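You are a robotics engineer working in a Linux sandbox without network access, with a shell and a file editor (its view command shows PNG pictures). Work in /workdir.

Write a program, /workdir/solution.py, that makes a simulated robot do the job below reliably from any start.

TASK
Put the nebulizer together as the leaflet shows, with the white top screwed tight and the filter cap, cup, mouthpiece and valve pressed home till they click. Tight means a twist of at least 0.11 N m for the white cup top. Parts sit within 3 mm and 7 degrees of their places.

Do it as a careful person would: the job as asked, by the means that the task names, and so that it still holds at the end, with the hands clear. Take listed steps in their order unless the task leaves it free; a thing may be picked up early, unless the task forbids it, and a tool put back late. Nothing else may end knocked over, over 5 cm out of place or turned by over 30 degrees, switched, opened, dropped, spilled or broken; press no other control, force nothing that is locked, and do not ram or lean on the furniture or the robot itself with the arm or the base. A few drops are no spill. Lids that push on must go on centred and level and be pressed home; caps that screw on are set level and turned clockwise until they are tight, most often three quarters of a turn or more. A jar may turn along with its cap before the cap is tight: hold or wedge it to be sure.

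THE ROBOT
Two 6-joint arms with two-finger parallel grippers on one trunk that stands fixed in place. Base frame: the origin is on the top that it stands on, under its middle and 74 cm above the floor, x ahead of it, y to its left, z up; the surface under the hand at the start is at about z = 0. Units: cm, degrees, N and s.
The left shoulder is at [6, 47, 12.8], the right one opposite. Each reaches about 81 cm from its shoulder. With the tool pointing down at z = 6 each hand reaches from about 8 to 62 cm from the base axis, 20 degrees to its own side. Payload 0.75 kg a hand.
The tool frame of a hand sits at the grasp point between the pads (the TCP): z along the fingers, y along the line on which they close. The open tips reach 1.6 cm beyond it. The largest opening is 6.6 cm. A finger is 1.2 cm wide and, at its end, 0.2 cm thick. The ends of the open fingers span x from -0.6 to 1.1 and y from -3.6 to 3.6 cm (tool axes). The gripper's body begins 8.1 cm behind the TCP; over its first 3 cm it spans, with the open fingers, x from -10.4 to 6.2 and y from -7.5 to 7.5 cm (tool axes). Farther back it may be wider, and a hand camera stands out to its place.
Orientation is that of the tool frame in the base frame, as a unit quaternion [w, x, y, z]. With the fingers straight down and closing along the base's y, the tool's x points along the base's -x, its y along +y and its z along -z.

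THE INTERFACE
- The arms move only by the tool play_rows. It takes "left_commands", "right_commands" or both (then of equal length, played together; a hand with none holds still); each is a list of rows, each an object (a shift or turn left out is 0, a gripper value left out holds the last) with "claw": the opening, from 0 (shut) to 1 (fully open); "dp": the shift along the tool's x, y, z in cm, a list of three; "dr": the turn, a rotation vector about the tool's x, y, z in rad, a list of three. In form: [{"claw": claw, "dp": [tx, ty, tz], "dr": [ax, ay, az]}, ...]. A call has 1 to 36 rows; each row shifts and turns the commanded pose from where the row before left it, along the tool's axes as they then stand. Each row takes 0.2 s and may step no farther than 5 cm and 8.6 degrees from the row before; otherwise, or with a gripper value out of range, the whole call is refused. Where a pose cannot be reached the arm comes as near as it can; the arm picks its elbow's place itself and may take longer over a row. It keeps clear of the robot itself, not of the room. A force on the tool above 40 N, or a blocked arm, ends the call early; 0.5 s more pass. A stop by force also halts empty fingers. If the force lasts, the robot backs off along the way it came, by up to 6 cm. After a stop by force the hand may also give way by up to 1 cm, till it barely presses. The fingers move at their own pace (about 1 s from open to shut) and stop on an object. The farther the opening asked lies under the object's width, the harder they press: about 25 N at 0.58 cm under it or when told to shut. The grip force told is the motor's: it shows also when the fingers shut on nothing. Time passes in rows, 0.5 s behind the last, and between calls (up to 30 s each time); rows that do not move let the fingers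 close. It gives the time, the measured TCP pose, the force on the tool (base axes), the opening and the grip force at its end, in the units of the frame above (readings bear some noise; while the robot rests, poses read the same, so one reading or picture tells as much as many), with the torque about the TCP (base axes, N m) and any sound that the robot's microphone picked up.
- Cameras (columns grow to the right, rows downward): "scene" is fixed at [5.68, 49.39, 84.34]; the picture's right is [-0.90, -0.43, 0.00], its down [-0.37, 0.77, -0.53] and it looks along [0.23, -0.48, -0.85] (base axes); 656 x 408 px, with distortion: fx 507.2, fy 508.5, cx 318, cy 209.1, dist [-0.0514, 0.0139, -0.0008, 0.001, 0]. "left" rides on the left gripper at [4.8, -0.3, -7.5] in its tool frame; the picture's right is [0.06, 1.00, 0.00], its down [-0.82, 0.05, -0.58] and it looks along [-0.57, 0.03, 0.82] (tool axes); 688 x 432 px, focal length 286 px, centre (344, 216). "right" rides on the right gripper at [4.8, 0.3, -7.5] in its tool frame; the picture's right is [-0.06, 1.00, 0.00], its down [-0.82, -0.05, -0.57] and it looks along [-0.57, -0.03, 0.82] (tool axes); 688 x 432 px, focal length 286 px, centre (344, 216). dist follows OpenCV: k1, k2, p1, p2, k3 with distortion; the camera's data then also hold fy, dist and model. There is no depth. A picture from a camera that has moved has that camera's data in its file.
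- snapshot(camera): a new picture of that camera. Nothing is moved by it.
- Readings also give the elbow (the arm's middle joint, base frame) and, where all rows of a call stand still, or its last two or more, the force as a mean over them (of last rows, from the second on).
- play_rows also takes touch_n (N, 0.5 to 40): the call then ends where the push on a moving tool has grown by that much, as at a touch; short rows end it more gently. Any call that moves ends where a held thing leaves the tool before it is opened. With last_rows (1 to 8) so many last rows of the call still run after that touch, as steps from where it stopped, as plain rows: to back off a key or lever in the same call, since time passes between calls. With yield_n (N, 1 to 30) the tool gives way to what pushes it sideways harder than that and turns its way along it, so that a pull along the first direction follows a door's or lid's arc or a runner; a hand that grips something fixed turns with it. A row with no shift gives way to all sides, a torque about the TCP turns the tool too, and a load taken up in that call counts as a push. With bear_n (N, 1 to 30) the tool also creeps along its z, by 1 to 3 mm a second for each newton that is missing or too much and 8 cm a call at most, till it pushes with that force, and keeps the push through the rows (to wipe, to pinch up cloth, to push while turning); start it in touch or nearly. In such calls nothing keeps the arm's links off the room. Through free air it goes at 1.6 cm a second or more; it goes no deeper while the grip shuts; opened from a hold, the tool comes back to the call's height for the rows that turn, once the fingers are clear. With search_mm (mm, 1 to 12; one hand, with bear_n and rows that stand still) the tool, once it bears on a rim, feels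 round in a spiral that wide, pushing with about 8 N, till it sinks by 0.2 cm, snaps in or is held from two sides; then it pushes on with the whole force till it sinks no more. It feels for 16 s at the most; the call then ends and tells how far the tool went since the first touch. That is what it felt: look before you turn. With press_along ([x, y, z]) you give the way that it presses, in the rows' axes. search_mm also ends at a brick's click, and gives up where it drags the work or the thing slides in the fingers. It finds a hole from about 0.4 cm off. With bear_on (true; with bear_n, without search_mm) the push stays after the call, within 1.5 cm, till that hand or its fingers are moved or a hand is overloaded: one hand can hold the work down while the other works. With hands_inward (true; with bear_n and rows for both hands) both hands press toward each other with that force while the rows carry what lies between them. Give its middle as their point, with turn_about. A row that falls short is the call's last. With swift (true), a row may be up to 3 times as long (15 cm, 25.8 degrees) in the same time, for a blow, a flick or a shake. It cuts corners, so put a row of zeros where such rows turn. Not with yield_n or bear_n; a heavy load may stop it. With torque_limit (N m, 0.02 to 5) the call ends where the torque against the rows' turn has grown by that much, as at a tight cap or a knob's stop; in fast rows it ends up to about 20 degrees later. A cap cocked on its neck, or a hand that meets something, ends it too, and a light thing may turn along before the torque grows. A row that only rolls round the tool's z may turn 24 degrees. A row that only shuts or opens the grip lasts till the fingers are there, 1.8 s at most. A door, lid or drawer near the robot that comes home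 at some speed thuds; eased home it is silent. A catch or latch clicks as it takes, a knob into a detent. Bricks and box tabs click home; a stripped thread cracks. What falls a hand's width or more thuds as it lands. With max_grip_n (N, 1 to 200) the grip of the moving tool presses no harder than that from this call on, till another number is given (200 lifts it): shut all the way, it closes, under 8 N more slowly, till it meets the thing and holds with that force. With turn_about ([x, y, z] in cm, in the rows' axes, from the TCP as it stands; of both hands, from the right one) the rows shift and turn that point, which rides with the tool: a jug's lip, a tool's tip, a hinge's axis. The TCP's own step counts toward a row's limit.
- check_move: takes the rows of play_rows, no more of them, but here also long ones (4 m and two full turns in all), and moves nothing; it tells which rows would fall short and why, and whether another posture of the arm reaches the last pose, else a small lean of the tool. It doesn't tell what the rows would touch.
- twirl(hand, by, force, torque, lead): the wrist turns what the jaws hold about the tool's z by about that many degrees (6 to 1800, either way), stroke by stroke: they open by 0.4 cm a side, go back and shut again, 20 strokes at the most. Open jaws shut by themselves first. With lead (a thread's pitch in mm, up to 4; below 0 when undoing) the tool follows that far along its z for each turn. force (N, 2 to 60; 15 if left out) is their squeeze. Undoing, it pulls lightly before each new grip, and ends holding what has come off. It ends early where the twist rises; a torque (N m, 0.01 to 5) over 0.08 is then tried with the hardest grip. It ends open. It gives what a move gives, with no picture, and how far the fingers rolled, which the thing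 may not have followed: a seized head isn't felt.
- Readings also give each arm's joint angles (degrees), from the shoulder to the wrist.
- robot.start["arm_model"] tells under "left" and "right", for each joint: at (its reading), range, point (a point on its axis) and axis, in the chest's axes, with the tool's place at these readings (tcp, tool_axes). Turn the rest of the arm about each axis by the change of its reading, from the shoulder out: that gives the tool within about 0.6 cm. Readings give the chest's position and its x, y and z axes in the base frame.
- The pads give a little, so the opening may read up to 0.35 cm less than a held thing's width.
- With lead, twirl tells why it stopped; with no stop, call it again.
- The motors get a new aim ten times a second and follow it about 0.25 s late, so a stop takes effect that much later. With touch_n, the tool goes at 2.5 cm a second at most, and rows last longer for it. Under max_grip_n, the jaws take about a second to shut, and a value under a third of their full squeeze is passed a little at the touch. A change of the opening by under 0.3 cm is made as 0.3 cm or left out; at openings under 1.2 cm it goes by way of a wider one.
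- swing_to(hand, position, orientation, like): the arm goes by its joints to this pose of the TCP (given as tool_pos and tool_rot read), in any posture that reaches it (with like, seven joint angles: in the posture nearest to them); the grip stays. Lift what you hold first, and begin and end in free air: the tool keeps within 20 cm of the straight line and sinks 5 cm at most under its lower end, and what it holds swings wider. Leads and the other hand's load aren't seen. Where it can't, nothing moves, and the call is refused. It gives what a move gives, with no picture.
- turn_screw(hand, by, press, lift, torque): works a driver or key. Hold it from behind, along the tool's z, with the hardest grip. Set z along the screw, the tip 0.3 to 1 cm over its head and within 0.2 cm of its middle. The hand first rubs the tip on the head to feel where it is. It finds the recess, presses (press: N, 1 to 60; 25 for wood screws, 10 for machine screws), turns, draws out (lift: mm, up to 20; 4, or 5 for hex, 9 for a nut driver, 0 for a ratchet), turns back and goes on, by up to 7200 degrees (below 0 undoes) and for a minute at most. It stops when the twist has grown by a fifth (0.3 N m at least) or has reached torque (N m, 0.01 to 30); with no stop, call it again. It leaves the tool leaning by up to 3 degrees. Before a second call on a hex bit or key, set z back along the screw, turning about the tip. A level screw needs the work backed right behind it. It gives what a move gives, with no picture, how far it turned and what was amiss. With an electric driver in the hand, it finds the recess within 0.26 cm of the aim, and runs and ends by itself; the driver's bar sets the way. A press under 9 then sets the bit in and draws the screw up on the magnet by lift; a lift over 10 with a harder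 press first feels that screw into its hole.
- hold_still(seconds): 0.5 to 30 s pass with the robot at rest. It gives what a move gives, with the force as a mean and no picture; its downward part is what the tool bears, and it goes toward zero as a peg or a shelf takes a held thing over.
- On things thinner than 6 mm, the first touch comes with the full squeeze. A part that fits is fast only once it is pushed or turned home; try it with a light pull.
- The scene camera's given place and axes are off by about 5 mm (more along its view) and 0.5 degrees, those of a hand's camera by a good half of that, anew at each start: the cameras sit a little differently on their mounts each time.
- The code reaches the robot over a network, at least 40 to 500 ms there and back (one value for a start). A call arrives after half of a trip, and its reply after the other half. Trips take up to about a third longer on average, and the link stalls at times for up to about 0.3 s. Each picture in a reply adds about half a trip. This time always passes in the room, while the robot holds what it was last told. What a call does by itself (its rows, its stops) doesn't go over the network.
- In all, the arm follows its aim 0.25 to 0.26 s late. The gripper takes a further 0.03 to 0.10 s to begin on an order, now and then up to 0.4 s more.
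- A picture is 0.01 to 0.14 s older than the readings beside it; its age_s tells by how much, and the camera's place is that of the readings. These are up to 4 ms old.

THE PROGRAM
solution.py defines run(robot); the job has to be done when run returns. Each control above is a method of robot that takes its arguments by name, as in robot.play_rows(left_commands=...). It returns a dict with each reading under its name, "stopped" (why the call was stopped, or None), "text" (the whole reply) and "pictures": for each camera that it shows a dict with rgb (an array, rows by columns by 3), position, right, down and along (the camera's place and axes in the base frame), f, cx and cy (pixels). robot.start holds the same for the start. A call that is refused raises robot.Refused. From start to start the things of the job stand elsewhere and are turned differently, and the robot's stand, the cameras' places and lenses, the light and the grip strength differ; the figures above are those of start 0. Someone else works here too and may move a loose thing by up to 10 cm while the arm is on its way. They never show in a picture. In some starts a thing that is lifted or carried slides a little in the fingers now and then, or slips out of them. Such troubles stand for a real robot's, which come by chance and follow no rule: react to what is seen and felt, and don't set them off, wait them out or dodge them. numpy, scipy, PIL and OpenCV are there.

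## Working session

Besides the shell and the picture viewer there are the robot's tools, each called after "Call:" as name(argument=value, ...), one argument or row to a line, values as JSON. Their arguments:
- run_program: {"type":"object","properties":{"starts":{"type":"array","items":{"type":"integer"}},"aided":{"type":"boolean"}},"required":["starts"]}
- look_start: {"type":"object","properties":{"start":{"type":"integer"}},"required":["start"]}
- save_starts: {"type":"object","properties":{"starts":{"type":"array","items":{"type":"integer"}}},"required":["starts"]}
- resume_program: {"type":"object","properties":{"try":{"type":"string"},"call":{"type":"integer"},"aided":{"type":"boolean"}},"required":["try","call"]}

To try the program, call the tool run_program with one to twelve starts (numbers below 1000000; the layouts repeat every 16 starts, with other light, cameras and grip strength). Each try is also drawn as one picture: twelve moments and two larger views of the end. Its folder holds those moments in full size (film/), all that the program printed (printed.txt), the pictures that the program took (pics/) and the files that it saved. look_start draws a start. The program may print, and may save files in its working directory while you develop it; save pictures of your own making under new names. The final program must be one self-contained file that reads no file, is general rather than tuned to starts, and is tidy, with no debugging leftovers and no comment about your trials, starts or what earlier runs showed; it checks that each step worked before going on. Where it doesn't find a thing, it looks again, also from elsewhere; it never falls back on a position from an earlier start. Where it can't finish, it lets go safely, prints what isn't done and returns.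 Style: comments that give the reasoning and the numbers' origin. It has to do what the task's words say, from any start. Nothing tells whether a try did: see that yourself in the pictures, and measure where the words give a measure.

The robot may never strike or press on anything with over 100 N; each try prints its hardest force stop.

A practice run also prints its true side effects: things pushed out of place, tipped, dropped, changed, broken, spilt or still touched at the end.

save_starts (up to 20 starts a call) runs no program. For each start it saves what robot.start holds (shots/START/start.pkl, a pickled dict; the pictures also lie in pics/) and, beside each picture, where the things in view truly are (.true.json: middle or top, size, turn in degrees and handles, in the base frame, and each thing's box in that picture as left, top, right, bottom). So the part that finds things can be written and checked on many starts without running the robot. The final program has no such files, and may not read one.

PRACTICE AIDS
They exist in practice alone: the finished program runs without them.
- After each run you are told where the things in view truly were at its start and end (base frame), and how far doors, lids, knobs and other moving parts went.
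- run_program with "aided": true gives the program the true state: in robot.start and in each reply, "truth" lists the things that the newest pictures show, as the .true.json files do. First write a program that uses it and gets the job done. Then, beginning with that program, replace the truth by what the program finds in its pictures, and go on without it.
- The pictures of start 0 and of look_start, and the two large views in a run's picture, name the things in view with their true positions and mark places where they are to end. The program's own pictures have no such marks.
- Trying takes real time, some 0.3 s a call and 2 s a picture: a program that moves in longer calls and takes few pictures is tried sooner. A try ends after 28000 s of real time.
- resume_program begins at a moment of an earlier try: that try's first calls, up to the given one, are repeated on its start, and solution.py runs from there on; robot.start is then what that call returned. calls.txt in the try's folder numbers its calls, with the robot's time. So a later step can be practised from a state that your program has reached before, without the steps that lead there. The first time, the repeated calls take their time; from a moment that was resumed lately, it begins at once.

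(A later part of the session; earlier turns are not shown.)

```bash
cd /workdir && cat src/80_job.py; cat dev/rec.py dev/build.py dev/lib.py dev/show.py
```

```text
# --------------------------------------------------------------------------
# The job.
# --------------------------------------------------------------------------

class Job:
    def __init__(self, robot):
        self.arms = [Arm(robot, "left"), Arm(robot, "right")]
        self.world = World(robot, self.arms,
                           {**FURNITURE, **{name: part.shape for name, part in PARTS.items()}})
        self.things = self.world.things
        self.assembly = ["compressor"]
        self.parked = set()
        for arm in self.arms:
            self.world.find_mount(arm, robot.start["pictures"][arm.side])

    # ---- Getting about ----

    def safe_height(self, arm):
        tops = [self.things[name].pose[2, 3] + PARTS[name].height
                for name in PARTS if name in self.things]
        return max([10, *tops]) + 4.5 + (PARTS[arm.load.name].pinch if arm.load else 0)

    def park(self, arm):
        if arm not in self.parked:
            arm.travel(hand_at((26, arm.shoulder[1], 22), 0, 0), self.safe_height(arm))
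            self.parked.add(arm)

    def go(self, arm, pose):
        for other in self.arms:
            if other is not arm:
                self.park(other)
        self.parked.discard(arm)
        arm.travel(pose, self.safe_height(arm))

    # ---- Looking ----

    def look(self, arm):
        """Takes a picture and checks all that should be in it."""
        view = self.world.view(arm)
        view.held = [Body(arm.load.shape, arm.tool @ arm.load.pose)] if arm.load else []
        view.confirms = {}
        shares = {}  #DEV
        for name in list(self.things):
            if name != "leaflet":
                enough = PARTS[name].enough if name in PARTS else 0.55
                share = self.world.observe(arm, view, name, view.held, enough)
                if share is not None:
                    view.confirms[name] = share >= enough
                    shares[name[:5]] = f'{share:.2f}/{self.world.chi:.0f}'  #DEV
        log('   look', arm.side, ' '.join(f'{k}={v}' for k, v in shares.items())); keep(self, arm, view)  #DEV
        return view

    def search(self, arm, view, name, middle, half):
        low, high = np.subtract(middle[:2], half), np.add(middle[:2], half)
        if name in PARTS:
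            return self.world.search(arm, view, name, [shift(0, 0, 0.3)], low, high, 0.15, 1.5,
                                     PARTS[name].enough, view.held)
        yaws = {"compressor": range(0, 360, 10), "leaflet": range(-120, -59, 6)}.get(name, range(0, 90, 10))
        return self.world.search(arm, view, name, [turn("z", yaw) for yaw in yaws], low, high,
                                 0.8, 4, 0.6, view.held)

    def viewpoint(self, arm, point, back, up, aside=0):
        """A pose from which the camera sees the point between the fingers."""
        outward = heading(point - arm.shoulder)
        options = []
        for yaw in outward + np.arange(-90, 91, 15):
            for pitch in (-10, 0, 12, 25, 38):
                tips = carry(shift(*point) @ turn("z", yaw), (-back, 0, up))
                pose = hand_at(tips, yaw, pitch)
                options.append((awkwardness(self.world, arm, pose, arm.width) + (pitch / 30) ** 2
                                + ((yaw - outward - aside) / 30) ** 2, pose))
        return min(options, key=lambda option: option[0])

    def survey(self):
        for arm in self.arms[::-1]:
            side = np.sign(arm.shoulder[1])
            tray = arm.side + " tray"
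            for x, y, aside in ((24, 26, 0), (26, 12, 0), (20, 10, 20), (30, 6, -10), (18, 2, 35)):
                self.go(arm, hand_at((x, side * y, 24), heading((x - 6, side * (y - 47))) + side * aside, -10))
                view = self.look(arm)
                for name, middle, half in ((tray, (30, side * 25), 18), ("compressor", (31, 0), 17), ("leaflet", (57, 0), (11, 28))):
                    if name not in self.things or view.confirms.get(name) is False:
                        self.search(arm, view, name, middle, half)
                if tray in self.things and view.confirms.get("compressor"):
                    break
            if tray not in self.things:
                raise Trouble(f"the {tray} was not found")
            middle = self.things[tray].pose[:3, 3]
            names = list(PARTS)[:3] if side > 0 else list(PARTS)[3:]
            for back, aside in ((-3, 0), (1, 40), (-6, -40), (3, 0)):
                self.go(arm, self.viewpoint(arm, middle, back, 13, aside)[1])
                view = self.look(arm)
                for name in names:
                    if name not in self.things or view.confirms.get(name) is False:
                        self.search(arm, view, name, middle, 8)
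                if all(name in self.things for name in names):
                    break
        missing = [name for name in ("compressor", *PARTS) if name not in self.things]
        if missing:
            raise Trouble("not found: " + ", ".join(missing))

    def nearest_arm(self, point):
        return min(self.arms, key=lambda arm: np.linalg.norm(point - arm.shoulder))

    def study_cup(self):
        point = self.things["cup"].pose[:3, 3]
        arm = self.nearest_arm(point)
        for aside in (-22, 22):
            self.go(arm, self.viewpoint(arm, point, 7.5, 4.5, aside)[1])
            view = self.look(arm)
            log('   spin', view.spin(self.things["cup"]), heading(self.things["cup"].pose[:, 0]) % 90)
            self.world.renew(self.world.slots["cup"][5:], [3])
            self.world.observe(arm, view, "cup", (), 0.5)
            report(self, 'cup')  #DEV

    def track(self, arm, view, deviations=(0.06, 0.03, 0.06, 0.7, 1.5, 0.7)):
        """Finds how the held part sits in the fingers."""
        local = copy.copy(view)
        local.pose = inverse(arm.tool) @ view.pose
        lever = lever_of(arm.load.pose[:3, 3] - PINCH)
        seen = Body(arm.load.shape, arm.load.pose)
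        local.fit(seen, lever @ spread(*deviations) @ lever.T)
        share = local.agreement(seen)[0]
        log('   track', round(share, 2), step_between(arm.load.pose, seen.pose), 'w', arm.width, arm.reply[arm.side + '_gripper_force'])  #DEV
        if share > 0.5:
            arm.load.pose = seen.pose
        keep(self, arm, view)  #DEV

    # ---- Handling ----

    def pick(self, arm, name, grasp):
        part = PARTS[name]

        def above(height):
            return shift(0, 0, height) @ upright(self.things[name].pose) @ grasp
        head = part.height - part.pinch
        self.go(arm, above(head + 2.5))
        arm.jaws(min(part.width + 2, WIDEST))
        for height in (head + 0.8, 0.5, 0, None):
            if not self.look(arm).confirms.get(name):
                raise Trouble(f"the {name} is not where it was")
            if height is not None:
                arm.move(above(height), pace=0.8)
                log('   miss', step_between(above(height), arm.tool))  #DEV
        report(self, name)  #DEV
        arm.jaws(0, max_grip_n=part.grip)
        log('   shut', arm.width, arm.reply[arm.side + '_gripper_force'])  #DEV
        arm.load = Body(part.shape, inverse(arm.tool) @ self.things.pop(name).pose)
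        arm.load.name = name
        if name == "filter":
            arm.load.shape = squeezed_filter_shape(arm.width)
            self.twist = heading(inverse(arm.load.pose)[:, 0])
            arm.load.pose = arm.load.pose @ turn("z", self.twist)
        arm.load.pose[1, 3] -= carry(arm.load.pose, (0, 0, part.pinch))[1]

    def lift(self, arm):
        arm.move(shift(0, 0, 3) @ arm.tool, pace=0.6, free=False)
        self.track(arm, self.look(arm), (0.1, 0.04, 0.1, 1.2, 3, 2))

    def place(self, arm, name, seat):
        part = PARTS[name]

        def above(height, aside=0):
            pose = shift(0, 0, height) @ self.things[part.base].pose @ seat @ inverse(arm.load.pose)
            return pose @ shift(0, aside, 0)
        self.go(arm, arm.raised(above(part.entry + 2.5, 4.5), 0))
        self.track(arm, self.look(arm))
        arm.move(arm.raised(above(part.entry + 2.5, -4.5), 0))
        self.track(arm, self.look(arm))
        report(self, part.base)  #DEV
        for height in (1.6, 0.9, 0.35):
            arm.move(above(part.entry + height), pace=0.8)
            self.track(arm, self.look(arm))
            log('   miss', step_between(above(part.entry + height), arm.tool))  #DEV
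        for height in np.linspace(part.entry - 0.35, 0, int(part.entry / 0.7) + 1):
            arm.move(above(height), pace=0.25, free=False)
            log('   in', round(height, 2), step_between(above(height), arm.tool), arm.reply[arm.side + '_force'])  #DEV
            self.look(arm)
        arm.heard = ""
        for _ in range(10):
            force = arm.push(3)
            log('   push', step_between(above(0), arm.tool), arm.reply.get(arm.side + '_mean force'))  #DEV
            if "snap" in arm.heard or force > 9:
                break
        arm.relax()
        self.track(arm, self.look(arm))

    def release(self, arm):
        name = arm.load.name
        part = PARTS[name]
        self.world.loosen(self.assembly, (0.1, 0.1, 0, 0, 0, 0.5))
        self.world.put_on(name, part.base, arm.tool @ arm.load.pose, (0.15, 0.15, 0.25, 2, 2, 4))
        arm.jaws(min(part.width + 1.6, WIDEST))
        arm.load = None
        self.look(arm)
        arm.move(arm.raised(shift(0, 0, part.height - part.pinch + 1.5) @ arm.tool, 0), pace=0.8, free=False)
        self.look(arm)
        report(self, name)  #DEV

    def press(self, name):
        part = PARTS[name]
        width, depth = {"cup": (2.8, 0.8), "mouthpiece": (1.4, 0.7)}.get(name, (1.3, 0))
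        rim = carry(self.things[name].pose, (0, 0, part.height))
        cost, arm, yaw, pitch = min(
            ((awkwardness(self.world, arm, hand_at(rim, yaw, pitch), width, 1.5, [name]) + (pitch / 12) ** 2, arm, yaw, pitch)
             for arm in self.arms for yaw in range(0, 360, 20) for pitch in (0, 8, 16, 24, 32)), key=lambda option: option[0])
        log('press', name, arm.side, pitch, cost)  #DEV

        def above(height):
            rim = carry(self.things[name].pose, (0, 0, part.height + height))
            return hand_at(rim, yaw, pitch) @ shift(-0.05, 0, depth - 0.1)
        self.go(arm, arm.raised(above(depth + 2.5), 0))
        self.look(arm)
        arm.jaws(width, max_grip_n=200)
        for height in (1.2, 0.5):
            arm.move(above(depth + height), pace=0.6)
            self.look(arm)
            log('   miss', step_between(above(depth + height), arm.tool))  #DEV
        arm.heard = ""
        arm.move(above(0), pace=0.3)
        for _ in range(14):
            force = arm.push(4)
            log('   push', step_between(above(0), arm.tool), arm.reply.get(arm.side + '_mean force'), arm.width)  #DEV
            if "snap" in arm.heard or force > 33:
                break
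        self.look(arm)
        arm.relax()
        arm.move(arm.raised(above(depth + 1.5), 0), pace=0.6, free=False)
        self.world.loosen([name], (0.1, 0.1, 0.2, 2, 2, 2))
        self.world.loosen(self.assembly + [name], (0.1, 0.1, 0, 0, 0, 0.5))
        arm.jaws(WIDEST)
        self.look(arm)
        report(self, name)  #DEV

    def screw(self):
        part = PARTS["top"]
        place = upright(self.things["top"].pose)
        arm = self.nearest_arm(place[:3, 3])
        outward = heading(place[:3, 3] - arm.shoulder) - heading(place[:, 0])
        for pitch in (0, 8, 15, 22):
            if all(awkwardness(self.world, arm, place @ hand_at((0, 0, part.pinch), outward + a, pitch), WIDEST, 4, ["top", "cup"]) < 9 for a in (-60, 0, 60)):
                break
        log('screw', arm.side, pitch)
        base = heading(place[:, 0]) + outward
        for stroke in range(5):
            self.pick(arm, "top", hand_at((0, 0, part.pinch), base + 60 - heading(self.things["top"].pose[:, 0]), pitch))
            arm.jaws(0, max_grip_n=10)
            start = arm.tool @ arm.load.pose
            grasp = inverse(arm.load.pose)
            done = False
            for k in range(1, 9):
                stopped = arm.follow(arm.line(arm.tool, start @ shift(0, 0, -0.05 - 0.012 * k) @ turn("z", -15 * k) @ grasp, 1), free=False, rest=2)
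                log('   turn', stroke, k, arm.reply[arm.side + '_torque'], arm.reply[arm.side + '_force'], step_between(start @ turn("z", -15 * k) @ grasp, arm.tool), arm.width)
                if stopped or arm.reply[arm.side + '_torque'][2] > 0.25:
                    done = True
                    break
            arm.relax()
            self.release(arm)
            if done:
                break

    def fit(self, name):
        part = PARTS[name]
        log('== fit', name)  #DEV
        if name == "cup":
            self.study_cup()
        place = self.things[part.base].pose @ shift(*part.seat)
        place[:3, :3] = self.things["compressor"].pose[:3, :3]
        cost, arm, grasp, place = best_grasp(self.world, name, upright(self.things[name].pose), [place])
        if arm is None:
            raise Trouble(f"no hand can bring the {name} to its place")
        log('   plan', round(cost, 2), arm.side, round(180 - tilt_of(grasp)))  #DEV
        seat = inverse(self.things[part.base].pose) @ place
        self.pick(arm, name, grasp)
        if name == "filter":
            seat = seat @ turn("z", self.twist)
        self.lift(arm)
        self.place(arm, name, seat)
        self.release(arm)
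        if name == "top":
            self.screw()
        if name == "cap":
            self.assembly.remove("filter")
            del self.things["filter"]
        if part.clicks:
            if "snap" not in arm.heard:
                self.press(name)
            place = self.things[part.base].pose @ seat
            self.world.put_on(name, part.base, place, (0.02, 0.02, 0.05, 0.2, 0.2, 2))
        self.assembly.append(name)


def run(robot):
    job = Job(robot)
    job.survey()
    for name in job.things: report(job, name)  #DEV
    for name in PARTS:
        job.fit(name)
    for arm in job.arms:
        job.park(arm)

import pickle, traceback
np.set_printoptions(precision=2, suppress=True, linewidth=200)
LOG = []
class Rec:
    def __init__(s, robot):
        s.robot = robot; s.start = robot.start; s.Refused = robot.Refused; LOG.append(('start', {}, robot.start, '')); s.tag = ''
    def __getattr__(s, n):
        def f(**kw):
            r = getattr(s.robot, n)(**kw); LOG.append((n, kw, r, s.tag))
            extra = [l for l in r.get('text', '').split('\n') if l and not l.startswith(('left_', 'right_', 'chest', 'clock', 'left joints', 'right joints', 'stops so far'))]
            if extra and n != 'snapshot': print('     #', len(LOG) - 1, n, extra)
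            return r
        return f
def dump():
    out = []
    for n, kw, r, tag in LOG:
        r = dict(r)
        r['pictures'] = {c: {**{k: v for k, v in p.items() if k != 'rgb'}, 'jpg': cv2.imencode('.jpg', p['rgb'], [cv2.IMWRITE_JPEG_QUALITY, 97, cv2.IMWRITE_JPEG_SAMPLING_FACTOR, cv2.IMWRITE_JPEG_SAMPLING_FACTOR_444])[1]} for c, p in r.get('pictures', {}).items()}
        out.append((n, kw, r, tag))
    pickle.dump(out, open('log.pkl', 'wb')); pickle.dump(KEPT, open('kept.pkl', 'wb'))
def log(*a): print(f'[{len(LOG) - 1}]', *a)
KEPT = {}
def keep(job, arm, view):
    KEPT[max(i for i, e in enumerate(LOG) if e[0] == 'snapshot')] = dict(side=arm.side, pose=view.pose.copy(), tool=arm.tool, width=arm.width, things={n: b.pose.copy() for n, b in job.things.items()}, load=arm.load and (arm.load.name, arm.load.pose.copy()), errors=arm.errors.copy())
TRUE_NAMES = {'nebulizer leaflet': 'leaflet', 'nebulizer compressor': 'compressor', 'air filter': 'filter', 'green baffle': 'baffle', 'blue filter cap': 'cap', 'nebulizer cup': 'cup', 'white cup top': 'top', 'clear mouthpiece': 'mouthpiece', 'orange valve': 'valve', 'gray peg tray': 'right tray', 'small gray tray': 'left tray'}
def report(job, name):
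    P = job.things[name].pose; t = None
    for e in LOG:
        for x in e[2].get('truth') or []:
            if TRUE_NAMES.get(x['name']) == name: t = x
    rel = inverse(job.things['compressor'].pose) @ P
    log('   EST', name, P[:3, 3], 'yaw %.1f tilt %.1f' % (heading(P[:, 0]), tilt_of(P)), 'rel', rel[:3, 3], '' if t is None else ('TRUE', {k: v for k, v in t.items() if k not in ('name', 'box', 'size', 'boxes')}))
main = globals().get('run')
def run(robot):
    try: main(Rec(robot))
    except Exception: print(traceback.format_exc())
    finally: dump()

"""python3 dev/build.py [main.py ...]  -> solution.py ; with --final strips #DEV lines"""
import sys,glob
final='--final' in sys.argv; extra=[a for a in sys.argv[1:] if not a.startswith('--')]
files=sorted(glob.glob('/workdir/src/[0-9]*.py'))+([] if final else ['/workdir/dev/rec.py'])+extra
s=''.join(open(f).read() for f in files)
if final: s=''.join(l for l in s.splitlines(True) if '#DEV' not in l)
open('/workdir/solution.py','w').write(s.rstrip('\n')+'\n'); compile(s,'solution.py','exec'); print(len(s.splitlines()),'lines')
import sys, glob, pickle, os
sys.path.insert(0,'/workdir/dev')
from sheet import *
for f in sorted(glob.glob('/workdir/src/[0-8]*.py')): exec(compile(open(f).read(),f,'exec'))
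np.set_printoptions(precision=2, suppress=True, linewidth=200)
NAMES={'nebulizer leaflet':'leaflet','nebulizer compressor':'compressor','air filter':'filter','green baffle':'baffle','blue filter cap':'cap','nebulizer cup':'cup','white cup top':'top','clear mouthpiece':'mouthpiece','orange valve':'valve','gray peg tray':'trayR','small gray tray':'trayL'}
def builder(n): return globals()[n.rstrip('LR')+'_shape']
def true_pose(t):
    n=NAMES[t['name']]; P=shift(*t['centre'][:2],t['foot_top_z'][0])@turn('z',t['yaw'])
    if n=='mouthpiece': P=P@shift(0,1.45,0)
    return P
def campose(p):
    T=np.eye(4); T[:3,:3]=Rotation.from_matrix(np.array([p['right'],p['down'],p['along']]).T).as_matrix(); T[:3,3]=p['position']; return T
def darkmask(v):
    d=(cv2.GaussianBlur(v.rgb,(0,0),1).max(2)<0.42*np.percentile(v.rgb[:150].max(2),60)).astype(np.uint8)
    d[:135]=0
    n,lab,st,_=cv2.connectedComponentsWithStats(cv2.morphologyEx(d,cv2.MORPH_OPEN,np.ones((5,5))))
    m=np.isin(lab,[i for i in range(1,n) if st[i,4]>5000]).astype(np.uint8)
    v.free[cv2.dilate(m,np.ones((13,13)))>0]=0
def draw(v,bodies,hiding=(),zoom=2,box=None):
    im=cv2.resize(v.rgb,None,fx=zoom,fy=zoom,interpolation=cv2.INTER_CUBIC)
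    for b in bodies:
        _,px,out,_,looks=v.edges_of(b,[*bodies,*hiding]); d,w=v.match(px,out,looks,2)
        for p,dd,ww in zip(px,d,w):
            c=(0,255,0) if ww>0 and abs(dd)<0.6 else (255,255,0) if ww>0 and abs(dd)<1.2 else (255,0,0)
            cv2.circle(im,tuple(np.round((p+0.5)*zoom-0.5).astype(int).tolist()),1,c,-1)
    if box: im=im[int(box[1]*zoom):int(box[3]*zoom),int(box[0]*zoom):int(box[2]*zoom)]
    return im
def coarse(v,bodies,rng=24):
    E=[v.edges_of(b,bodies) for b in bodies]; px=np.concatenate([e[1] for e in E])[::2]; out=np.concatenate([e[2] for e in E])[::2]; lk=np.concatenate([e[4] for e in E])[::2]
    ch=cv2.GaussianBlur(v.channels,(0,0),2.5); g=np.stack(np.meshgrid(np.arange(-rng,rng+1,2),np.arange(-rng,rng+1,2)),-1).reshape(-1,2)
    P=px[:,None]+g; r=np.arange(len(px))
    f=(sample(ch,P-2*out[:,None])-sample(ch,P+2*out[:,None]))[r,:,lk[:,0]]*lk[:,1:]*sample(v.free,P)
    d=g[np.tanh(f/20).sum(0).argmax()]
    v.pose=v.pose@turn('y',-np.degrees(d[0]/v.focal)*0.9)@turn('x',np.degrees(d[1]/v.focal)*0.9)

def truth_of(st):
    import json
    T={}
    for f in glob.glob(f'/workdir/shots/{st}/pics/*.true.json'):
        d=json.load(open(f)); d=d if isinstance(d,list) else d.get('things',d)
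        for t in d:
            if t['name'] in NAMES: T[NAMES[t['name']]]=true_pose(t)
    return T
def load(run):
    L=pickle.load(open(f'/workdir/runs/{run}/log.pkl','rb'))
    for i,(n,kw,r,tag) in enumerate(L):
        for c,p in r.get('pictures',{}).items():
            if 'jpg' in p: p['rgb']=cv2.imdecode(p['jpg'],1)
    return L
"""show.py RUN idx... : overlay of believed poses"""
from lib import *
run=sys.argv[1]; L=load(run); K=pickle.load(open(f'/workdir/runs/{run}/kept.pkl','rb'))
SH={**FURNITURE,**{n:p.shape for n,p in PARTS.items()}}
full='-f' in sys.argv; ids=[int(a) for a in sys.argv[2:] if a[0]!='-']; ims=[]
for i in ids:
    k=K[i]; v=View(L[i][2]['pictures'][k['side']],k['pose']); v.hide_fingers(k['tool'],k['width'])
    B=[Body(SH[n],p) for n,p in k['things'].items()]
    if k['load']: B.append(Body(SH[k['load'][0]],k['tool']@k['load'][1]))
    if '-n' in sys.argv: B=[]
    ims.append(draw(v,B,zoom=1) if full else draw(v,B,zoom=1.5,box=(184,0,504,300)))
sheet(ims,cols=(2 if len(ids)<=4 else 3) if full else min(4,len(ids)),labels=ids)
```

```bash
cd /workdir && grep -v "   look" runs/007_start3/printed.txt | cut -c1-210 | head -230
```

```text
[3]    search right tray 0.99 [ 34. -17.   0.]
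[3]    search compressor 0.71 [35.2  2.6  0. ]
[3]    search leaflet 0.85 [60.   9.2  0. ]
[7]    search baffle 0.94 [ 29.3  -13.87   0.3 ]
[7]    search top 1.0 [ 36.8  -14.17   0.3 ]
[7]    search mouthpiece 0.88 [ 37.25 -21.97   0.3 ]
[7]    search valve 0.13 [ 35.75 -13.87   0.3 ]
[9]    search valve 0.95 [ 28.55 -21.37   0.3 ]
[12]    search left tray 0.97 [34.  26.6  0. ]
[14]    search filter 0.44 [37.6 26.5  0.3]
[14]    search cap 0.53 [29.35 23.95  0.3 ]
[14]    search cup 0.85 [37.3 25.3  0.3]
[16]    search filter 0.96 [31.6  31.15  0.3 ]
[16]    search cap 0.95 [29.65 24.1   0.3 ]
[16]    EST right tray [ 33.3  -17.89  -0.01] yaw 89.9 tilt 0.0 rel [19.13 -7.39 -0.  ] ('TRUE', {'centre': [32.9, -18.0, 1.0], 'yaw': -90.0, 'tilt': 0, 'foot_top_z': [0.0, 2.0]})
[16]    EST compressor [34.88  2.56 -0.  ] yaw -73.3 tilt 0.0 rel [0. 0. 0.] ('TRUE', {'centre': [34.4, 2.5, 4.6], 'yaw': -73.0, 'tilt': 0, 'foot_top_z': [0.0, 9.1]})
[16]    EST leaflet [59.2   9.28 -0.  ] yaw -94.3 tilt 0.0 rel [ 0.55 25.22  0.  ] ('TRUE', {'centre': [58.4, 9.2, 13.3], 'yaw': -94.0, 'tilt': 0, 'foot_top_z': [0.0, 26.5]})
[16]    EST baffle [ 29.29 -13.86   0.35] yaw -0.1 tilt 0.0 rel [ 14.13 -10.07   0.35] ('TRUE', {'centre': [28.8, -14.0, 2.9], 'yaw': -90.0, 'tilt': 0, 'foot_top_z': [0.4, 5.4]})
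[16]    EST top [ 36.8  -14.19   0.35] yaw 0.0 tilt 0.0 rel [16.6  -2.98  0.35] ('TRUE', {'centre': [36.3, -14.3, 2.1], 'yaw': -90.0, 'tilt': 0, 'foot_top_z': [0.4, 3.8]})
[16]    EST mouthpiece [ 37.27 -21.9    0.35] yaw -90.1 tilt 0.0 rel [24.12 -4.74  0.35] ('TRUE', {'centre': [35.4, -22.0, 2.7], 'yaw': -90.0, 'tilt': 0, 'foot_top_z': [0.4, 4.9]})
[16]    EST valve [ 28.56 -21.38   0.37] yaw -0.0 tilt 0.0 rel [ 21.11 -12.93   0.37] ('TRUE', {'centre': [28.2, -21.5, 1.3], 'yaw': -90.0, 'tilt': 0, 'foot_top_z': [0.4, 2.3]})
[16]    EST left tray [33.95 26.47  0.  ] yaw 72.9 tilt 0.0 rel [-23.17   5.97   0.01] ('TRUE', {'centre': [33.3, 26.4, 0.6], 'yaw': -107.0, 'tilt': 0, 'foot_top_z': [0.0, 1.1]})
[16]    EST cup [37.25 25.43  0.44] yaw 0.1 tilt 0.0 rel [-21.22   8.84   0.44] ('TRUE', {'centre': [36.6, 25.4, 3.3], 'yaw': -107.0, 'tilt': 0, 'foot_top_z': [0.4, 6.2]})
[16]    EST filter [31.64 30.87  0.3 ] yaw -0.0 tilt 0.0 rel [-28.05   5.02   0.31] ('TRUE', {'centre': [31.0, 30.8, 1.4], 'yaw': -107.0, 'tilt': 0, 'foot_top_z': [0.4, 2.4]})
[16]    EST cap [29.58 24.14  0.36] yaw 0.0 tilt 0.0 rel [-22.2    1.12   0.36] ('TRUE', {'centre': [28.9, 24.1, 1.6], 'yaw': -107.0, 'tilt': 0, 'foot_top_z': [0.4, 2.9]})
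[16] == fit filter
[16]    plan 0.49 left 0
[20]    miss [-0.03  0.01  0.08 -0.18 -0.23  0.17]
[22]    miss [-0.04  0.02  0.04  0.02 -0.01 -0.15]
[24]    miss [ 0.01  0.   -0.01  0.11  0.22  0.21]
[25]    EST filter [31.65 30.85  0.38] yaw 0.0 tilt 0.0 rel [-28.     5.03   0.38] ('TRUE', {'centre': [31.0, 30.8, 1.4], 'yaw': -107.0, 'tilt': 0, 'foot_top_z': [0.4, 2.4]})
[26]    shut 1.31 5.9
[28]    track 0.86 [-0.02  0.01 -0.05 -0.04  1.08 -0.02] w 1.32 5.1
[30]    track 0.87 [-0.01  0.01  0.01 -0.14 -0.4   0.04] w 1.32 5.5
[32]    track 0.84 [-0.    0.    0.   -0.08 -0.11  0.03] w 1.32 5.7
[32]    EST compressor [34.9   2.57 -0.01] yaw -73.2 tilt 0.0 rel [0. 0. 0.] ('TRUE', {'centre': [34.4, 2.5, 4.6], 'yaw': -73.0, 'tilt': 0, 'foot_top_z': [0.0, 9.1]})
[34]    track 0.89 [ 0.01 -0.   -0.   -0.01  0.22  0.01] w 1.32 5.4
[34]    miss [ 0.02 -0.04  0.29 -0.23 -0.04 -0.08]
[36]    track 0.88 [ 0.01 -0.   -0.    0.03  0.22 -0.01] w 1.32 6.1
[36]    miss [ 0.    0.01  0.21 -0.06  0.04 -0.04]
[38]    track 0.91 [ 0.   -0.   -0.    0.03  0.11 -0.01] w 1.32 6.0
[38]    miss [ 0.02 -0.05  0.11 -0.    0.06 -0.  ]
[39]    in 0.55 [ 0.02  0.02  0.15 -0.06  0.07  0.1 ] [2.7, -2.1, 4.3]
[41]    in 0.0 [-0.    0.04  0.16 -0.07  0.07  0.02] [2.6, -3.6, 6.1]
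[43]    push [-0.02  0.03 -0.06  0.07 -0.3   0.04] [3.19, -4.87, 6.97]
[44]    push [-0.02  0.03 -0.06  0.07 -0.3   0.04] [4.04, -5.2, 11.99]
[46]    track 0.65 [-0.02  0.   -0.   -0.01 -0.28 -0.  ] w 1.31 5.8
[50]    EST filter [33.59  6.88  7.73] yaw 106.9 tilt 0.4 rel [-4.49 -0.01  7.73] ('TRUE', {'centre': [33.0, 6.9, 8.8], 'yaw': -152.0, 'tilt': 0, 'foot_top_z': [7.8, 9.8]})
[50] == fit cap
[50]    plan 0.5 left 0
[54]    miss [-0.04 -0.03  0.22  0.02 -0.16 -0.1 ]
[56]    miss [-0.01 -0.09  0.07 -0.17  0.26  0.29]
[58]    miss [ 0.08 -0.01  0.06 -0.05 -0.33 -0.05]
[59]    EST cap [29.58 24.19  0.38] yaw -0.0 tilt 0.0 rel [-22.24   1.15   0.38] ('TRUE', {'centre': [28.9, 24.1, 1.6], 'yaw': -107.0, 'tilt': 0, 'foot_top_z': [0.4, 2.9]})
[60]    shut 3.12 22.1
[62]    track 0.85 [ 0.04  0.01  0.   -0.04  0.08  0.02] w 3.12 21.9
[64]    track 0.78 [-0.    0.    0.03  0.15 -0.62  0.  ] w 3.12 23.1
[66]    track 0.77 [-0.01 -0.01  0.01 -0.03 -0.4  -0.01] w 3.12 22.6
[66]    EST compressor [34.89  2.58 -0.  ] yaw -73.2 tilt 0.0 rel [0. 0. 0.] ('TRUE', {'centre': [34.4, 2.5, 4.6], 'yaw': -73.0, 'tilt': 0, 'foot_top_z': [0.0, 9.1]})
[68]    track 0.73 [ 0.01  0.    0.01 -0.02 -0.03  0.  ] w 3.12 22.0
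[68]    miss [-0.21 -0.04  0.18 -0.02 -0.05 -0.24]
[70]    track 0.74 [ 0.    0.    0.01 -0.01 -0.27 -0.  ] w 3.12 21.8
[70]    miss [-0.04 -0.07  0.22 -0.64 -0.36 -0.21]
[72]    track 0.79 [-0.01  0.   -0.   -0.02 -0.46  0.  ] w 3.12 22.5
[72]    miss [ 0.08  0.02 -0.03 -0.45 -0.09  0.06]
[73]    in 1.65 [ 0.1   0.03  0.03 -0.06  0.08  0.22] [-0.4, 1.7, 2.1]
[75]    in 0.82 [ 0.09  0.04  0.06 -0.09  0.25  0.25] [2.2, -2.8, 5.4]
[77]    in 0.0 [ 0.06  0.02  0.09 -0.11  0.24  0.12] [1.5, -1.7, 6.2]
[79]    push [ 0.06  0.01  0.07 -0.09  0.25  0.13] [-0.02, -0.35, 9.16]
[81]    track 0.83 [-0.    0.   -0.01 -0.07 -0.21 -0.  ] w 3.12 22.1
[85]    EST cap [33.54  6.88  7.85] yaw -73.2 tilt 0.2 rel [-4.49 -0.06  7.84] ('TRUE', {'centre': [33.0, 6.8, 9.2], 'yaw': -178.0, 'tilt': 0, 'foot_top_z': [7.9, 10.4]})
[85] press cap left 0 0.3882432685798117
[90]    miss [ 0.14  0.04  0.19 -0.01 -0.18 -0.19]
[92]    miss [ 0.05 -0.01  0.12 -0.38 -0.12  0.18]
[94]    push [ 0.04  0.05  0.08 -0.29 -0.14 -0.28] [3.9, -4.67, 9.47] 1.33
[95]    push [ 0.04  0.05  0.08 -0.29 -0.14 -0.28] [4.71, -6.31, 13.84] 1.33
[96]    push [ 0.04  0.06  0.08 -0.29 -0.14 -0.28] [-0.88, 1.93, 12.23] 1.33
[97]    push [ 0.05  0.08  0.07 -0.29 -0.14 -0.28] [5.79, -7.48, 20.63] 1.33
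     # 98 play_rows ['heard: snap']
[98]    push [ 0.08  0.08 -0.03 -0.29 -0.14 -0.28] [4.34, -5.18, 23.66] 1.32
[103]    EST cap [33.57  6.88  7.71] yaw -73.1 tilt 0.5 rel [-4.46 -0.01  7.7 ] ('TRUE', {'centre': [33.0, 6.8, 9.0], 'yaw': -178.0, 'tilt': 0, 'foot_top_z': [7.8, 10.3]})
[103] == fit cup
[105]    spin 0.6475994449583719 71.60793696143014
[105]    EST cup [37.31 25.49  0.41] yaw 71.9 tilt 0.0 rel [-21.19   8.95   0.4 ] ('TRUE', {'centre': [36.6, 25.4, 3.3], 'yaw': -107.0, 'tilt': 0, 'foot_top_z': [0.4, 6.2]})
[107]    spin 0.40762195121951217 72.19275192319718
[107]    EST cup [37.32 25.49  0.41] yaw 72.8 tilt 0.0 rel [-21.19   8.95   0.4 ] ('TRUE', {'centre': [36.6, 25.4, 3.3], 'yaw': -107.0, 'tilt': 0, 'foot_top_z': [0.4, 6.2]})
[107]    plan 0.82 left 10
[111]    miss [-0.08 -0.   -0.06 -0.18  0.27  0.2 ]
[113]    miss [-0.03  0.01  0.02 -0.05 -0.13  0.01]
[115]    miss [-0.01 -0.    0.09 -0.16 -0.25 -0.16]
[116]    EST cup [37.31 25.49  0.42] yaw 73.0 tilt 0.0 rel [-21.2    8.94   0.4 ] ('TRUE', {'centre': [36.6, 25.4, 3.3], 'yaw': -107.0, 'tilt': 0, 'foot_top_z': [0.4, 6.2]})
[117]    shut 4.04 22.2
[119]    track 0.77 [ 0.07  0.03 -0.02 -0.28 -0.12  0.13] w 4.04 22.3
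[121]    track 0.78 [ 0.01  0.   -0.01 -0.05  0.1  -0.04] w 4.04 21.7
[123]    track 0.76 [-0.02  0.01  0.02 -0.08 -0.17 -0.04] w 4.04 22.3
[123]    EST compressor [34.88  2.62 -0.  ] yaw -73.2 tilt 0.1 rel [0. 0. 0.] ('TRUE', {'centre': [34.4, 2.5, 4.6], 'yaw': -73.0, 'tilt': 0, 'foot_top_z': [0.0, 9.1]})
[125]    track 0.8 [ 0.02 -0.02 -0.01  0.15  0.16 -0.13] w 4.04 21.9
[125]    miss [-0.14 -0.08  0.14  0.27  0.2   0.21]
[127]    track 0.74 [-0.    0.02  0.   -0.17  0.01  0.03] w 4.04 22.1
[127]    miss [-0.11 -0.04 -0.42  0.4   0.03 -0.36]
[129]    track 0.78 [ 0.    0.01 -0.   -0.04  0.01  0.01] w 4.04 22.5
[129]    miss [-0.03 -0.   -0.12  0.18  0.26 -0.15]
[130]    in 0.95 [-0.01  0.04 -0.09  0.03  0.27  0.13] [12.5, -19.0, 3.5]
[132]    in 0.0 [ 0.    0.06  0.13  0.02 -0.14  0.02] [11.4, -17.0, 4.6]
[134]    push [-0.03  0.06  0.11 -0.2  -0.28  0.04] [2.6, -4.81, 0.7]
[135]    push [-0.02  0.09  0.12 -0.04 -0.25  0.04] [1.07, -1.43, 0.07]
[136]    push [-0.01  0.09  0.11 -0.04 -0.25  0.04] [5.49, -10.3, 6.41]
[137]    push [-0.02  0.11  0.11 -0.14 -0.19  0.04] [8.79, -14.78, 10.37]
[139]    track 0.78 [-0.12 -0.02  0.01  0.21 -1.53 -0.05] w 4.03 21.4
[143]    EST cup [35.9  -0.69  7.95] yaw 16.9 tilt 0.5 rel [3.48 0.03 7.95] ('TRUE', {'centre': [35.4, -0.8, 10.8], 'yaw': -163.0, 'tilt': 0, 'foot_top_z': [7.9, 13.7]})
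[143] press cup right 8 0.8627882035998939
[149]    miss [ 0.07  0.04  0.09 -0.23 -0.01 -0.04]
[151]    miss [-0.04  0.01 -0.55 -0.56  0.54 -0.05]
[153]    push [ 0.06  0.05  0.11  0.09 -0.28  0.06] [3.55, 5.69, 4.6] 2.74
[154]    push [-0.02 -0.03  0.1   0.08 -0.02 -0.08] [8.23, 13.14, 11.61] 2.74
[155]    push [-0.08 -0.14  0.06 -0.1   0.25  0.35] [4.85, 7.4, 10.83] 2.72
[156]    push [-0.12 -0.22  0.   -0.06  0.42  0.2 ] [3.74, 4.8, 13.32] 2.71
     # 157 play_rows ['heard: snap']
[157]    push [-0.2  -0.28 -0.05 -0.17  0.63  0.05] [3.13, 4.06, 13.58] 2.71
[162]    EST cup [35.75 -0.9   7.95] yaw 16.3 tilt 0.4 rel [3.46 0.03 7.95] ('TRUE', {'centre': [35.2, -1.1, 10.7], 'yaw': -164.0, 'tilt': 0, 'foot_top_z': [7.8, 13.6]})
[162] == fit baffle
[162]    plan 0.93 right 10
[166]    miss [ 0.08  0.09  0.11  0.04 -0.31  0.22]
[168]    miss [-0.05  0.06  0.02  0.16  0.11  0.11]
[170]    miss [ 0.06 -0.05  0.05  0.19  0.07 -0.13]
[171]    EST baffle [ 29.3  -13.92   0.36] yaw -0.1 tilt 0.0 rel [14.16 -9.75  0.38] ('TRUE', {'centre': [28.8, -14.0, 2.9], 'yaw': -90.0, 'tilt': 0, 'foot_top_z': [0.4, 5.4]})
[172]    shut 1.16 12.7
[174]    track 0.92 [ 0.04 -0.03  0.02  0.16 -0.61 -0.05] w 1.16 12.6
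[176]    track 0.92 [-0.03  0.01  0.01 -0.07 -0.36  0.01] w 1.16 12.8
[178]    track 0.97 [ 0.01 -0.02  0.01  0.16  0.03 -0.02] w 1.16 12.8
[178]    EST cup [35.69 -0.98  7.71] yaw 16.1 tilt 0.2 rel [ 3.5  -0.    7.72] ('TRUE', {'centre': [35.2, -1.1, 10.7], 'yaw': -164.0, 'tilt': 0, 'foot_top_z': [7.8, 13.6]})
[180]    track 0.88 [-0.01  0.01  0.   -0.07 -0.15  0.01] w 1.16 12.2
[180]    miss [ 0.24  0.08 -1.03 -1.    0.3  -0.25]
[182]    track 0.88 [ 0.    0.   -0.   -0.01  0.03  0.  ] w 1.16 12.6
[182]    miss [-0.02 -0.01 -0.39 -0.22  0.13 -0.07]
[184]    track 0.9 [ 0.   -0.   -0.    0.    0.03  0.  ] w 1.16 13.6
[184]    miss [ 0.01  0.05 -0.15 -0.25  0.15 -0.06]
[185]    in 3.45 [ 0.02  0.04 -0.21 -0.25  0.13  0.02] [12.0, 20.2, 6.1]
[187]    in 2.76 [ 0.08 -0.03 -0.21 -0.24  0.14 -0.01] [12.2, 20.2, 3.7]
[189]    in 2.07 [ 0.04 -0.02 -0.19 -0.12  0.19  0.13] [9.8, 18.3, 3.8]
[191]    in 1.38 [ 0.06 -0.01 -0.09 -0.12  0.19  0.12] [11.9, 19.2, 4.3]
[193]    in 0.69 [ 0.1   0.03 -0.14 -0.03  0.18  0.12] [11.6, 17.5, 3.2]
[195]    in 0.0 [0.09 0.02 0.06 0.17 0.08 0.09] [10.0, 15.5, 4.5]
[197]    push [ 0.04 -0.01  0.04  0.28 -0.15  0.18] [7.74, 11.47, 2.11]
[198]    push [-0.01 -0.12  0.04  0.07 -0.01  0.18] [1.46, 1.64, 1.42]
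[199]    push [-0.03 -0.11  0.04  0.07 -0.01  0.18] [8.28, 13.09, 8.23]
[200]    push [-0.09 -0.14 -0.02  0.12  0.15  0.19] [9.26, 13.88, 10.05]
[202]    track 0.54 [-0.08 -0.02 -0.02  0.22 -0.4  -0.03] w 1.16 13.3
[206]    EST baffle [35.57 -1.03  9.79] yaw -3.9 tilt 0.3 rel [ 3.5  -0.09  9.79] ('TRUE', {'centre': [35.1, -1.1, 12.3], 'yaw': -93.0, 'tilt': 0, 'foot_top_z': [9.8, 14.8]})
[206] == fit top
[206]    plan 1.13 right 10
[210]    miss [ 0.    0.03  0.27  0.37 -0.16  0.04]
[212]    miss [-0.1   0.21  0.15  0.42  0.07  0.19]
[214]    miss [-0.02 -0.01  0.07 -0.27 -0.11  0.14]
[215]    EST top [ 36.8  -14.24   0.38] yaw -0.0 tilt 0.0 rel [16.53 -2.56  0.38] ('TRUE', {'centre': [36.3, -14.3, 2.1], 'yaw': -90.0, 'tilt': 0, 'foot_top_z': [0.4, 3.8]})
[216]    shut 4.9 17.8
[218]    track 0.92 [ 0.   -0.02 -0.02  0.08 -0.42  0.06] w 4.9 18.0
[220]    track 0.94 [-0.01  0.    0.01 -0.   -0.13 -0.  ] w 4.9 17.5
[222]    track 0.82 [-0.    0.01 -0.01 -0.09 -0.1   0.01] w 4.9 17.6
[222]    EST cup [35.64 -1.01  7.72] yaw 16.1 tilt 0.2 rel [ 3.5  -0.01  7.73] ('TRUE', {'centre': [35.2, -1.1, 10.7], 'yaw': -164.0, 'tilt': 0, 'foot_top_z': [7.8, 13.6]})
[224]    track 0.89 [ 0.    0.    0.01 -0.05  0.12  0.01] w 4.9 18.1
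[224]    miss [ 0.19 -0.01 -0.93 -0.81  0.49  0.01]
[226]    track 0.91 [ 0.   -0.    0.   -0.01  0.02  0.  ] w 4.9 18.4
[226]    miss [ 0.06  0.06 -0.26 -0.37  0.13  0.04]
[228]    track 0.86 [-0.01  0.   -0.   -0.04 -0.16  0.01] w 4.9 17.5
[228]    miss [-0.13  0.12 -0.12  0.15  0.14 -0.33]
[229]    in 2.25 [-0.11  0.08 -0.05  0.27  0.16 -0.29] [10.1, 18.2, 3.8]
[231]    in 1.5 [-0.03  0.06 -0.07  0.12 -0.06 -0.35] [8.2, 16.7, 3.3]
[233]    in 0.75 [-0.01  0.02 -0.04  0.11 -0.08 -0.13] [9.4, 16.0, 5.3]
[235]    in 0.0 [ 0.    0.    0.7   0.66 -0.57 -0.24] [1.5, 2.3, 8.0]
[237]    push [-0.    0.    0.69  0.75 -0.51 -0.21] [1.36, 2.43, 10.86]
[239]    track 0.84 [ 0.01 -0.   -0.01 -0.    0.12  0.01] w 4.9 18.0
[243]    EST top [35.58 -0.97 13.03] yaw -34.2 tilt 0.7 rel [ 3.45 -0.03 13.03] ('TRUE', {'centre': [35.1, -1.1, 14.8], 'yaw': -124.0, 'tilt': 0, 'foot_top_z': [13.1, 16.5]})
[243] screw right 8
Traceback (most recent call last):
  File "solution.py", line 1356, in run
    try: main(Rec(robot))
         ~~~~^^^^^^^^^^^^
  File "solution.py", line 1318, in run
    job.fit(name)
    ~~~~~~~^^^^^^
  File "solution.py", line 1301, in fit
    self.screw()
    ~~~~~~~~~~^^
  File "solution.py", line 1266, in screw
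    self.pick(arm, "top", hand_at((0, 0, part.pinch), base + 60 - heading(self.things["top"].pose[:, 0]), pitch))
    ~~~~~~~~~^^^^^^^^^^^^^^^^^^^^^^^^^^^^^^^^^^^^^^^^^^^^^^^^^^^^^^^^^^^^^^^^^^^^^^^^^^^^^^^^^^^^^^^^^^^^^^^^^^^^
  File "solution.py", line 1161, in pick
    raise Trouble(f"the {name} is not where it was")
<run_path>.Trouble: the top is not where it was
```

```bash
cd /workdir && grep -E "push|press|snap|==|plan|EST (cap|cup|top|baffle)" runs/007_start11/printed.txt | cut -c1-200 | tail -62; tail -12 runs/007_start11/calls.txt | cut -c1-200; wc -l runs/007_start11/calls.txt runs/007_start3/calls.txt; tail -22 runs/007_start3/calls.txt | cut -c1-160
```

```text
[3]    search compressor 0.56 [27.2  5.   0. ]
[5]    search compressor 0.74 [27.2  4.2  0. ]
[18]    EST compressor [27.39  4.02 -0.  ] yaw -17.2 tilt 0.0 rel [0. 0. 0.] ('TRUE', {'centre': [27.5, 3.4, 4.6], 'yaw': -18.0, 'tilt': 0, 'foot_top_z': [0.0, 9.1]})
[18]    EST baffle [ 22.03 -17.71   0.34] yaw 0.0 tilt 0.0 rel [  1.31 -22.34   0.34] ('TRUE', {'centre': [22.0, -18.3, 2.9], 'yaw': -82.0, 'tilt': 0, 'foot_top_z': [0.4, 5.4]})
[18]    EST top [ 29.5  -16.91   0.41] yaw 0.0 tilt 0.0 rel [  8.22 -19.36   0.41] ('TRUE', {'centre': [29.5, -17.5, 2.1], 'yaw': -82.0, 'tilt': 0, 'foot_top_z': [0.4, 3.8]})
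[18]    EST cap [21.83 25.85  0.39] yaw -0.0 tilt 0.0 rel [-11.78  19.2    0.39] ('TRUE', {'centre': [22.1, 25.3, 1.6], 'yaw': -101.0, 'tilt': 0, 'foot_top_z': [0.4, 2.9]})
[18]    EST cup [29.36 28.03  0.4 ] yaw -0.1 tilt 0.0 rel [-5.23 23.51  0.4 ] ('TRUE', {'centre': [29.6, 27.4, 3.3], 'yaw': -101.0, 'tilt': 0, 'foot_top_z': [0.4, 6.2]})
[18] == fit filter
[18]    plan 0.45 left 0
[34]    EST compressor [27.43  4.03 -0.  ] yaw -17.4 tilt 0.0 rel [0. 0. 0.] ('TRUE', {'centre': [27.5, 3.4, 4.6], 'yaw': -18.0, 'tilt': 0, 'foot_top_z': [0.0, 9.1]})
[45]    push [ 0.    0.05 -0.1   0.22  0.12 -0.06] [0.49, -4.45, 9.58]
[51] == fit cap
[51]    plan 0.47 left 0
[60]    EST cap [21.81 25.86  0.37] yaw 0.0 tilt 0.0 rel [-11.89  19.09   0.38] ('TRUE', {'centre': [22.1, 25.3, 1.6], 'yaw': -101.0, 'tilt': 0, 'foot_top_z': [0.4, 2.9]})
[67]    EST compressor [27.43  4.08 -0.  ] yaw -17.5 tilt 0.0 rel [0. 0. 0.] ('TRUE', {'centre': [27.5, 3.4, 4.6], 'yaw': -18.0, 'tilt': 0, 'foot_top_z': [0.0, 9.1]})
[80]    push [ 0.03 -0.05  0.03  0.05 -0.2  -0.01] [-1.01, 1.28, 8.8]
[81]    push [ 0.03 -0.05  0.02  0.05 -0.2  -0.01] [-0.01, -2.2, 12.59]
[87]    EST cap [23.17  5.47  7.9 ] yaw -77.5 tilt 0.3 rel [-4.47  0.02  7.89] ('TRUE', {'centre': [23.3, 4.8, 9.2], 'yaw': -180.0, 'tilt': 0, 'foot_top_z': [7.9, 10.4]})
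[87] press cap left 0 0.33463987998099826
[96]    push [ 0.01  0.03 -0.01 -0.12  0.09 -0.11] [1.6, -2.12, 7.17] 1.33
[97]    push [ 0.01  0.03 -0.03 -0.1  -0.07 -0.36] [1.64, -5.07, 13.38] 1.33
[98]    push [ 0.    0.03 -0.04  0.   -0.3  -0.52] [2.64, -8.06, 18.66] 1.33
     # 99 play_rows ['heard: snap']
[99]    push [-0.06  0.04 -0.11 -0.24 -0.4  -0.55] [3.1, -10.23, 22.08] 1.34
[104]    EST cap [23.13  5.48  7.76] yaw -77.6 tilt 0.3 rel [-4.5   0.    7.75] ('TRUE', {'centre': [23.3, 4.8, 9.0], 'yaw': 179.0, 'tilt': 0, 'foot_top_z': [7.8, 10.3]})
[104] == fit cup
[106]    EST cup [29.36 28.05  0.4 ] yaw -11.5 tilt 0.0 rel [-5.33 23.4   0.39] ('TRUE', {'centre': [29.6, 27.4, 3.3], 'yaw': -101.0, 'tilt': 0, 'foot_top_z': [0.4, 6.2]})
[108]    EST cup [29.36 28.05  0.4 ] yaw -9.0 tilt 0.0 rel [-5.33 23.4   0.39] ('TRUE', {'centre': [29.6, 27.4, 3.3], 'yaw': -101.0, 'tilt': 0, 'foot_top_z': [0.4, 6.2]})
[108]    plan 0.52 left 0
[117]    EST cup [29.35 28.05  0.41] yaw -9.2 tilt 0.0 rel [-5.35 23.4   0.4 ] ('TRUE', {'centre': [29.6, 27.4, 3.3], 'yaw': -101.0, 'tilt': 0, 'foot_top_z': [0.4, 6.2]})
[124]    EST compressor [27.43  4.11  0.01] yaw -17.5 tilt 0.0 rel [0. 0. 0.] ('TRUE', {'centre': [27.5, 3.4, 4.6], 'yaw': -18.0, 'tilt': 0, 'foot_top_z': [0.0, 9.1]})
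[135]    push [ 0.05  0.01  0.08 -0.13 -0.19 -0.01] [4.03, -7.69, 7.32]
[136]    push [ 0.05  0.02  0.07 -0.13 -0.19 -0.02] [5.85, -10.85, 12.6]
[142]    EST cup [30.77  3.06  7.9 ] yaw -17.4 tilt 0.5 rel [ 3.5 -0.   7.9] ('TRUE', {'centre': [30.9, 2.4, 10.8], 'yaw': -110.0, 'tilt': 0, 'foot_top_z': [7.9, 13.7]})
[142] press cup left 0 0.4079760141614216
[151]    push [ 0.03  0.02  0.16  0.11 -0.1  -0.33] [1.1, -2.03, 5.84] 2.75
[152]    push [ 0.02  0.01  0.15  0.03 -0.19 -0.34] [2.0, -4.75, 8.31] 2.75
[153]    push [ 0.03  0.07  0.12  0.13 -0.43 -0.35] [6.53, -13.48, 17.02] 2.73
[154]    push [ 0.02  0.11  0.08  0.4  -0.64 -0.5 ] [1.82, -5.15, 15.53] 2.69
     # 155 play_rows ['heard: snap']
[155]    push [-0.03  0.11 -0.    0.4  -0.65 -0.52] [-0.1, -2.72, 15.34] 2.69
[160]    EST cup [30.78  3.12  7.91] yaw -17.3 tilt 0.2 rel [ 3.49 -0.    7.9 ] ('TRUE', {'centre': [30.9, 2.4, 10.7], 'yaw': -109.0, 'tilt': 0, 'foot_top_z': [7.8, 13.6]})
[160] == fit baffle
[160]    plan 0.99 right 10
[170]    EST baffle [ 22.05 -17.77   0.38] yaw 0.2 tilt 0.0 rel [  1.37 -22.53   0.37] ('TRUE', {'centre': [22.0, -18.3, 2.9], 'yaw': -82.0, 'tilt': 0, 'foot_top_z': [0.4, 5.4]})
[177]    EST cup [30.78  3.07  7.81] yaw -17.3 tilt 0.0 rel [3.5 0.  7.8] ('TRUE', {'centre': [30.9, 2.4, 10.7], 'yaw': -109.0, 'tilt': 0, 'foot_top_z': [7.8, 13.6]})
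[196]    push [-0.07 -0.01  0.1   0.04  0.03 -0.23] [1.77, 4.0, -1.85]
[197]    push [-0.07 -0.03  0.07  0.08  0.2  -0.37] [8.28, 17.42, 9.19]
[203]    EST baffle [30.75  3.03  9.94] yaw 32.3 tilt 0.3 rel [ 3.5  -0.01  9.92] ('TRUE', {'centre': [30.9, 2.5, 12.3], 'yaw': -50.0, 'tilt': 0, 'foot_top_z': [9.8, 14.8]})
[203] == fit top
[203]    plan 0.96 right 10
[212]    EST top [ 29.51 -16.95   0.36] yaw 0.0 tilt 0.0 rel [  8.25 -19.46   0.35] ('TRUE', {'centre': [29.5, -17.5, 2.1], 'yaw': -82.0, 'tilt': 0, 'foot_top_z': [0.4, 3.8]})
[219]    EST cup [30.75  3.03  7.8 ] yaw -17.4 tilt 0.2 rel [ 3.5  -0.    7.79] ('TRUE', {'centre': [30.9, 2.4, 10.7], 'yaw': -109.0, 'tilt': 0, 'foot_top_z': [7.8, 13.6]})
[234]    push [-0.   -0.05  0.69  0.49 -0.46 -0.02] [5.59, 10.07, 5.8]
[235]    push [-0.01 -0.05  0.69  0.71 -0.59 -0.02] [9.08, 18.16, 10.99]
[241]    EST top [30.75  3.01 13.07] yaw -27.5 tilt 0.5 rel [ 3.5   0.03 13.05] ('TRUE', {'centre': [30.9, 2.4, 14.8], 'yaw': -103.0, 'tilt': 0, 'foot_top_z': [13.1, 16.5]})
236 345.0 s play_rows
237 345.2 s snapshot
238 346.7 s play_rows
239 346.9 s snapshot
240 349.2 s play_rows
241 349.4 s snapshot
242 356.7 s play_rows
243 363.1 s play_rows
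244 364.2 s play_rows
245 364.3 s snapshot
246 366.1 s play_rows
247 366.2 s snapshot
  247 runs/007_start11/calls.txt
  246 runs/007_start3/calls.txt
  493 total
225 348.9 s play_rows
226 349.1 s snapshot
227 350.5 s play_rows
228 350.7 s snapshot
229 352.5 s play_rows
230 352.7 s snapshot
231 354.4 s play_rows
232 354.7 s snapshot
233 356.4 s play_rows
234 356.6 s snapshot
235 358.4 s play_rows
236 358.6 s snapshot
237 360.6 s play_rows
238 362.1 s play_rows
239 362.3 s snapshot
240 363.9 s play_rows
241 364.1 s snapshot
242 366.6 s play_rows
243 366.8 s snapshot
244 371.5 s play_rows
245 372.6 s play_rows
246 372.9 s snapshot
```

```bash
cd /workdir && grep "   look" runs/007_start3/printed.txt | tail -14 | cut -c1-200; python3 dev/show.py 007_start3 228 239 243 246 && python3 -c "
from PIL import Image; print(Image.open('/tmp/a.png').size)"
```

```text
[218]    look right right=1.00/0 compr=0.91/0
[220]    look right compr=0.83/1 left =0.95/1 cup=0.76/0 baffl=0.95/1
[222]    look right compr=0.90/0 left =1.00/0 cap=0.87/0 cup=0.59/1 baffl=0.89/0
[224]    look right compr=0.90/0 left =0.97/1 cup=0.88/1
[226]    look right compr=0.87/0 left =1.00/1 cup=0.88/0
[228]    look right compr=0.81/0 left =0.99/1
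[230]    look right compr=0.82/0 left =0.97/1
[232]    look right compr=0.80/0 left =0.97/0
[234]    look right compr=0.79/1 left =0.93/0
[236]    look right compr=0.80/0 left =0.95/0
[239]    look right compr=0.79/0 left =0.98/0
[241]    look right compr=0.77/0 left =1.00/0 cap=0.69/1 top=0.80/0
[243]    look right compr=0.88/0 left =0.94/1 cap=0.52/1 top=0.71/0
[246]    look right compr=0.88/2 left =0.96/3 cap=0.63/0 top=0.41/2
(1920, 450)
```

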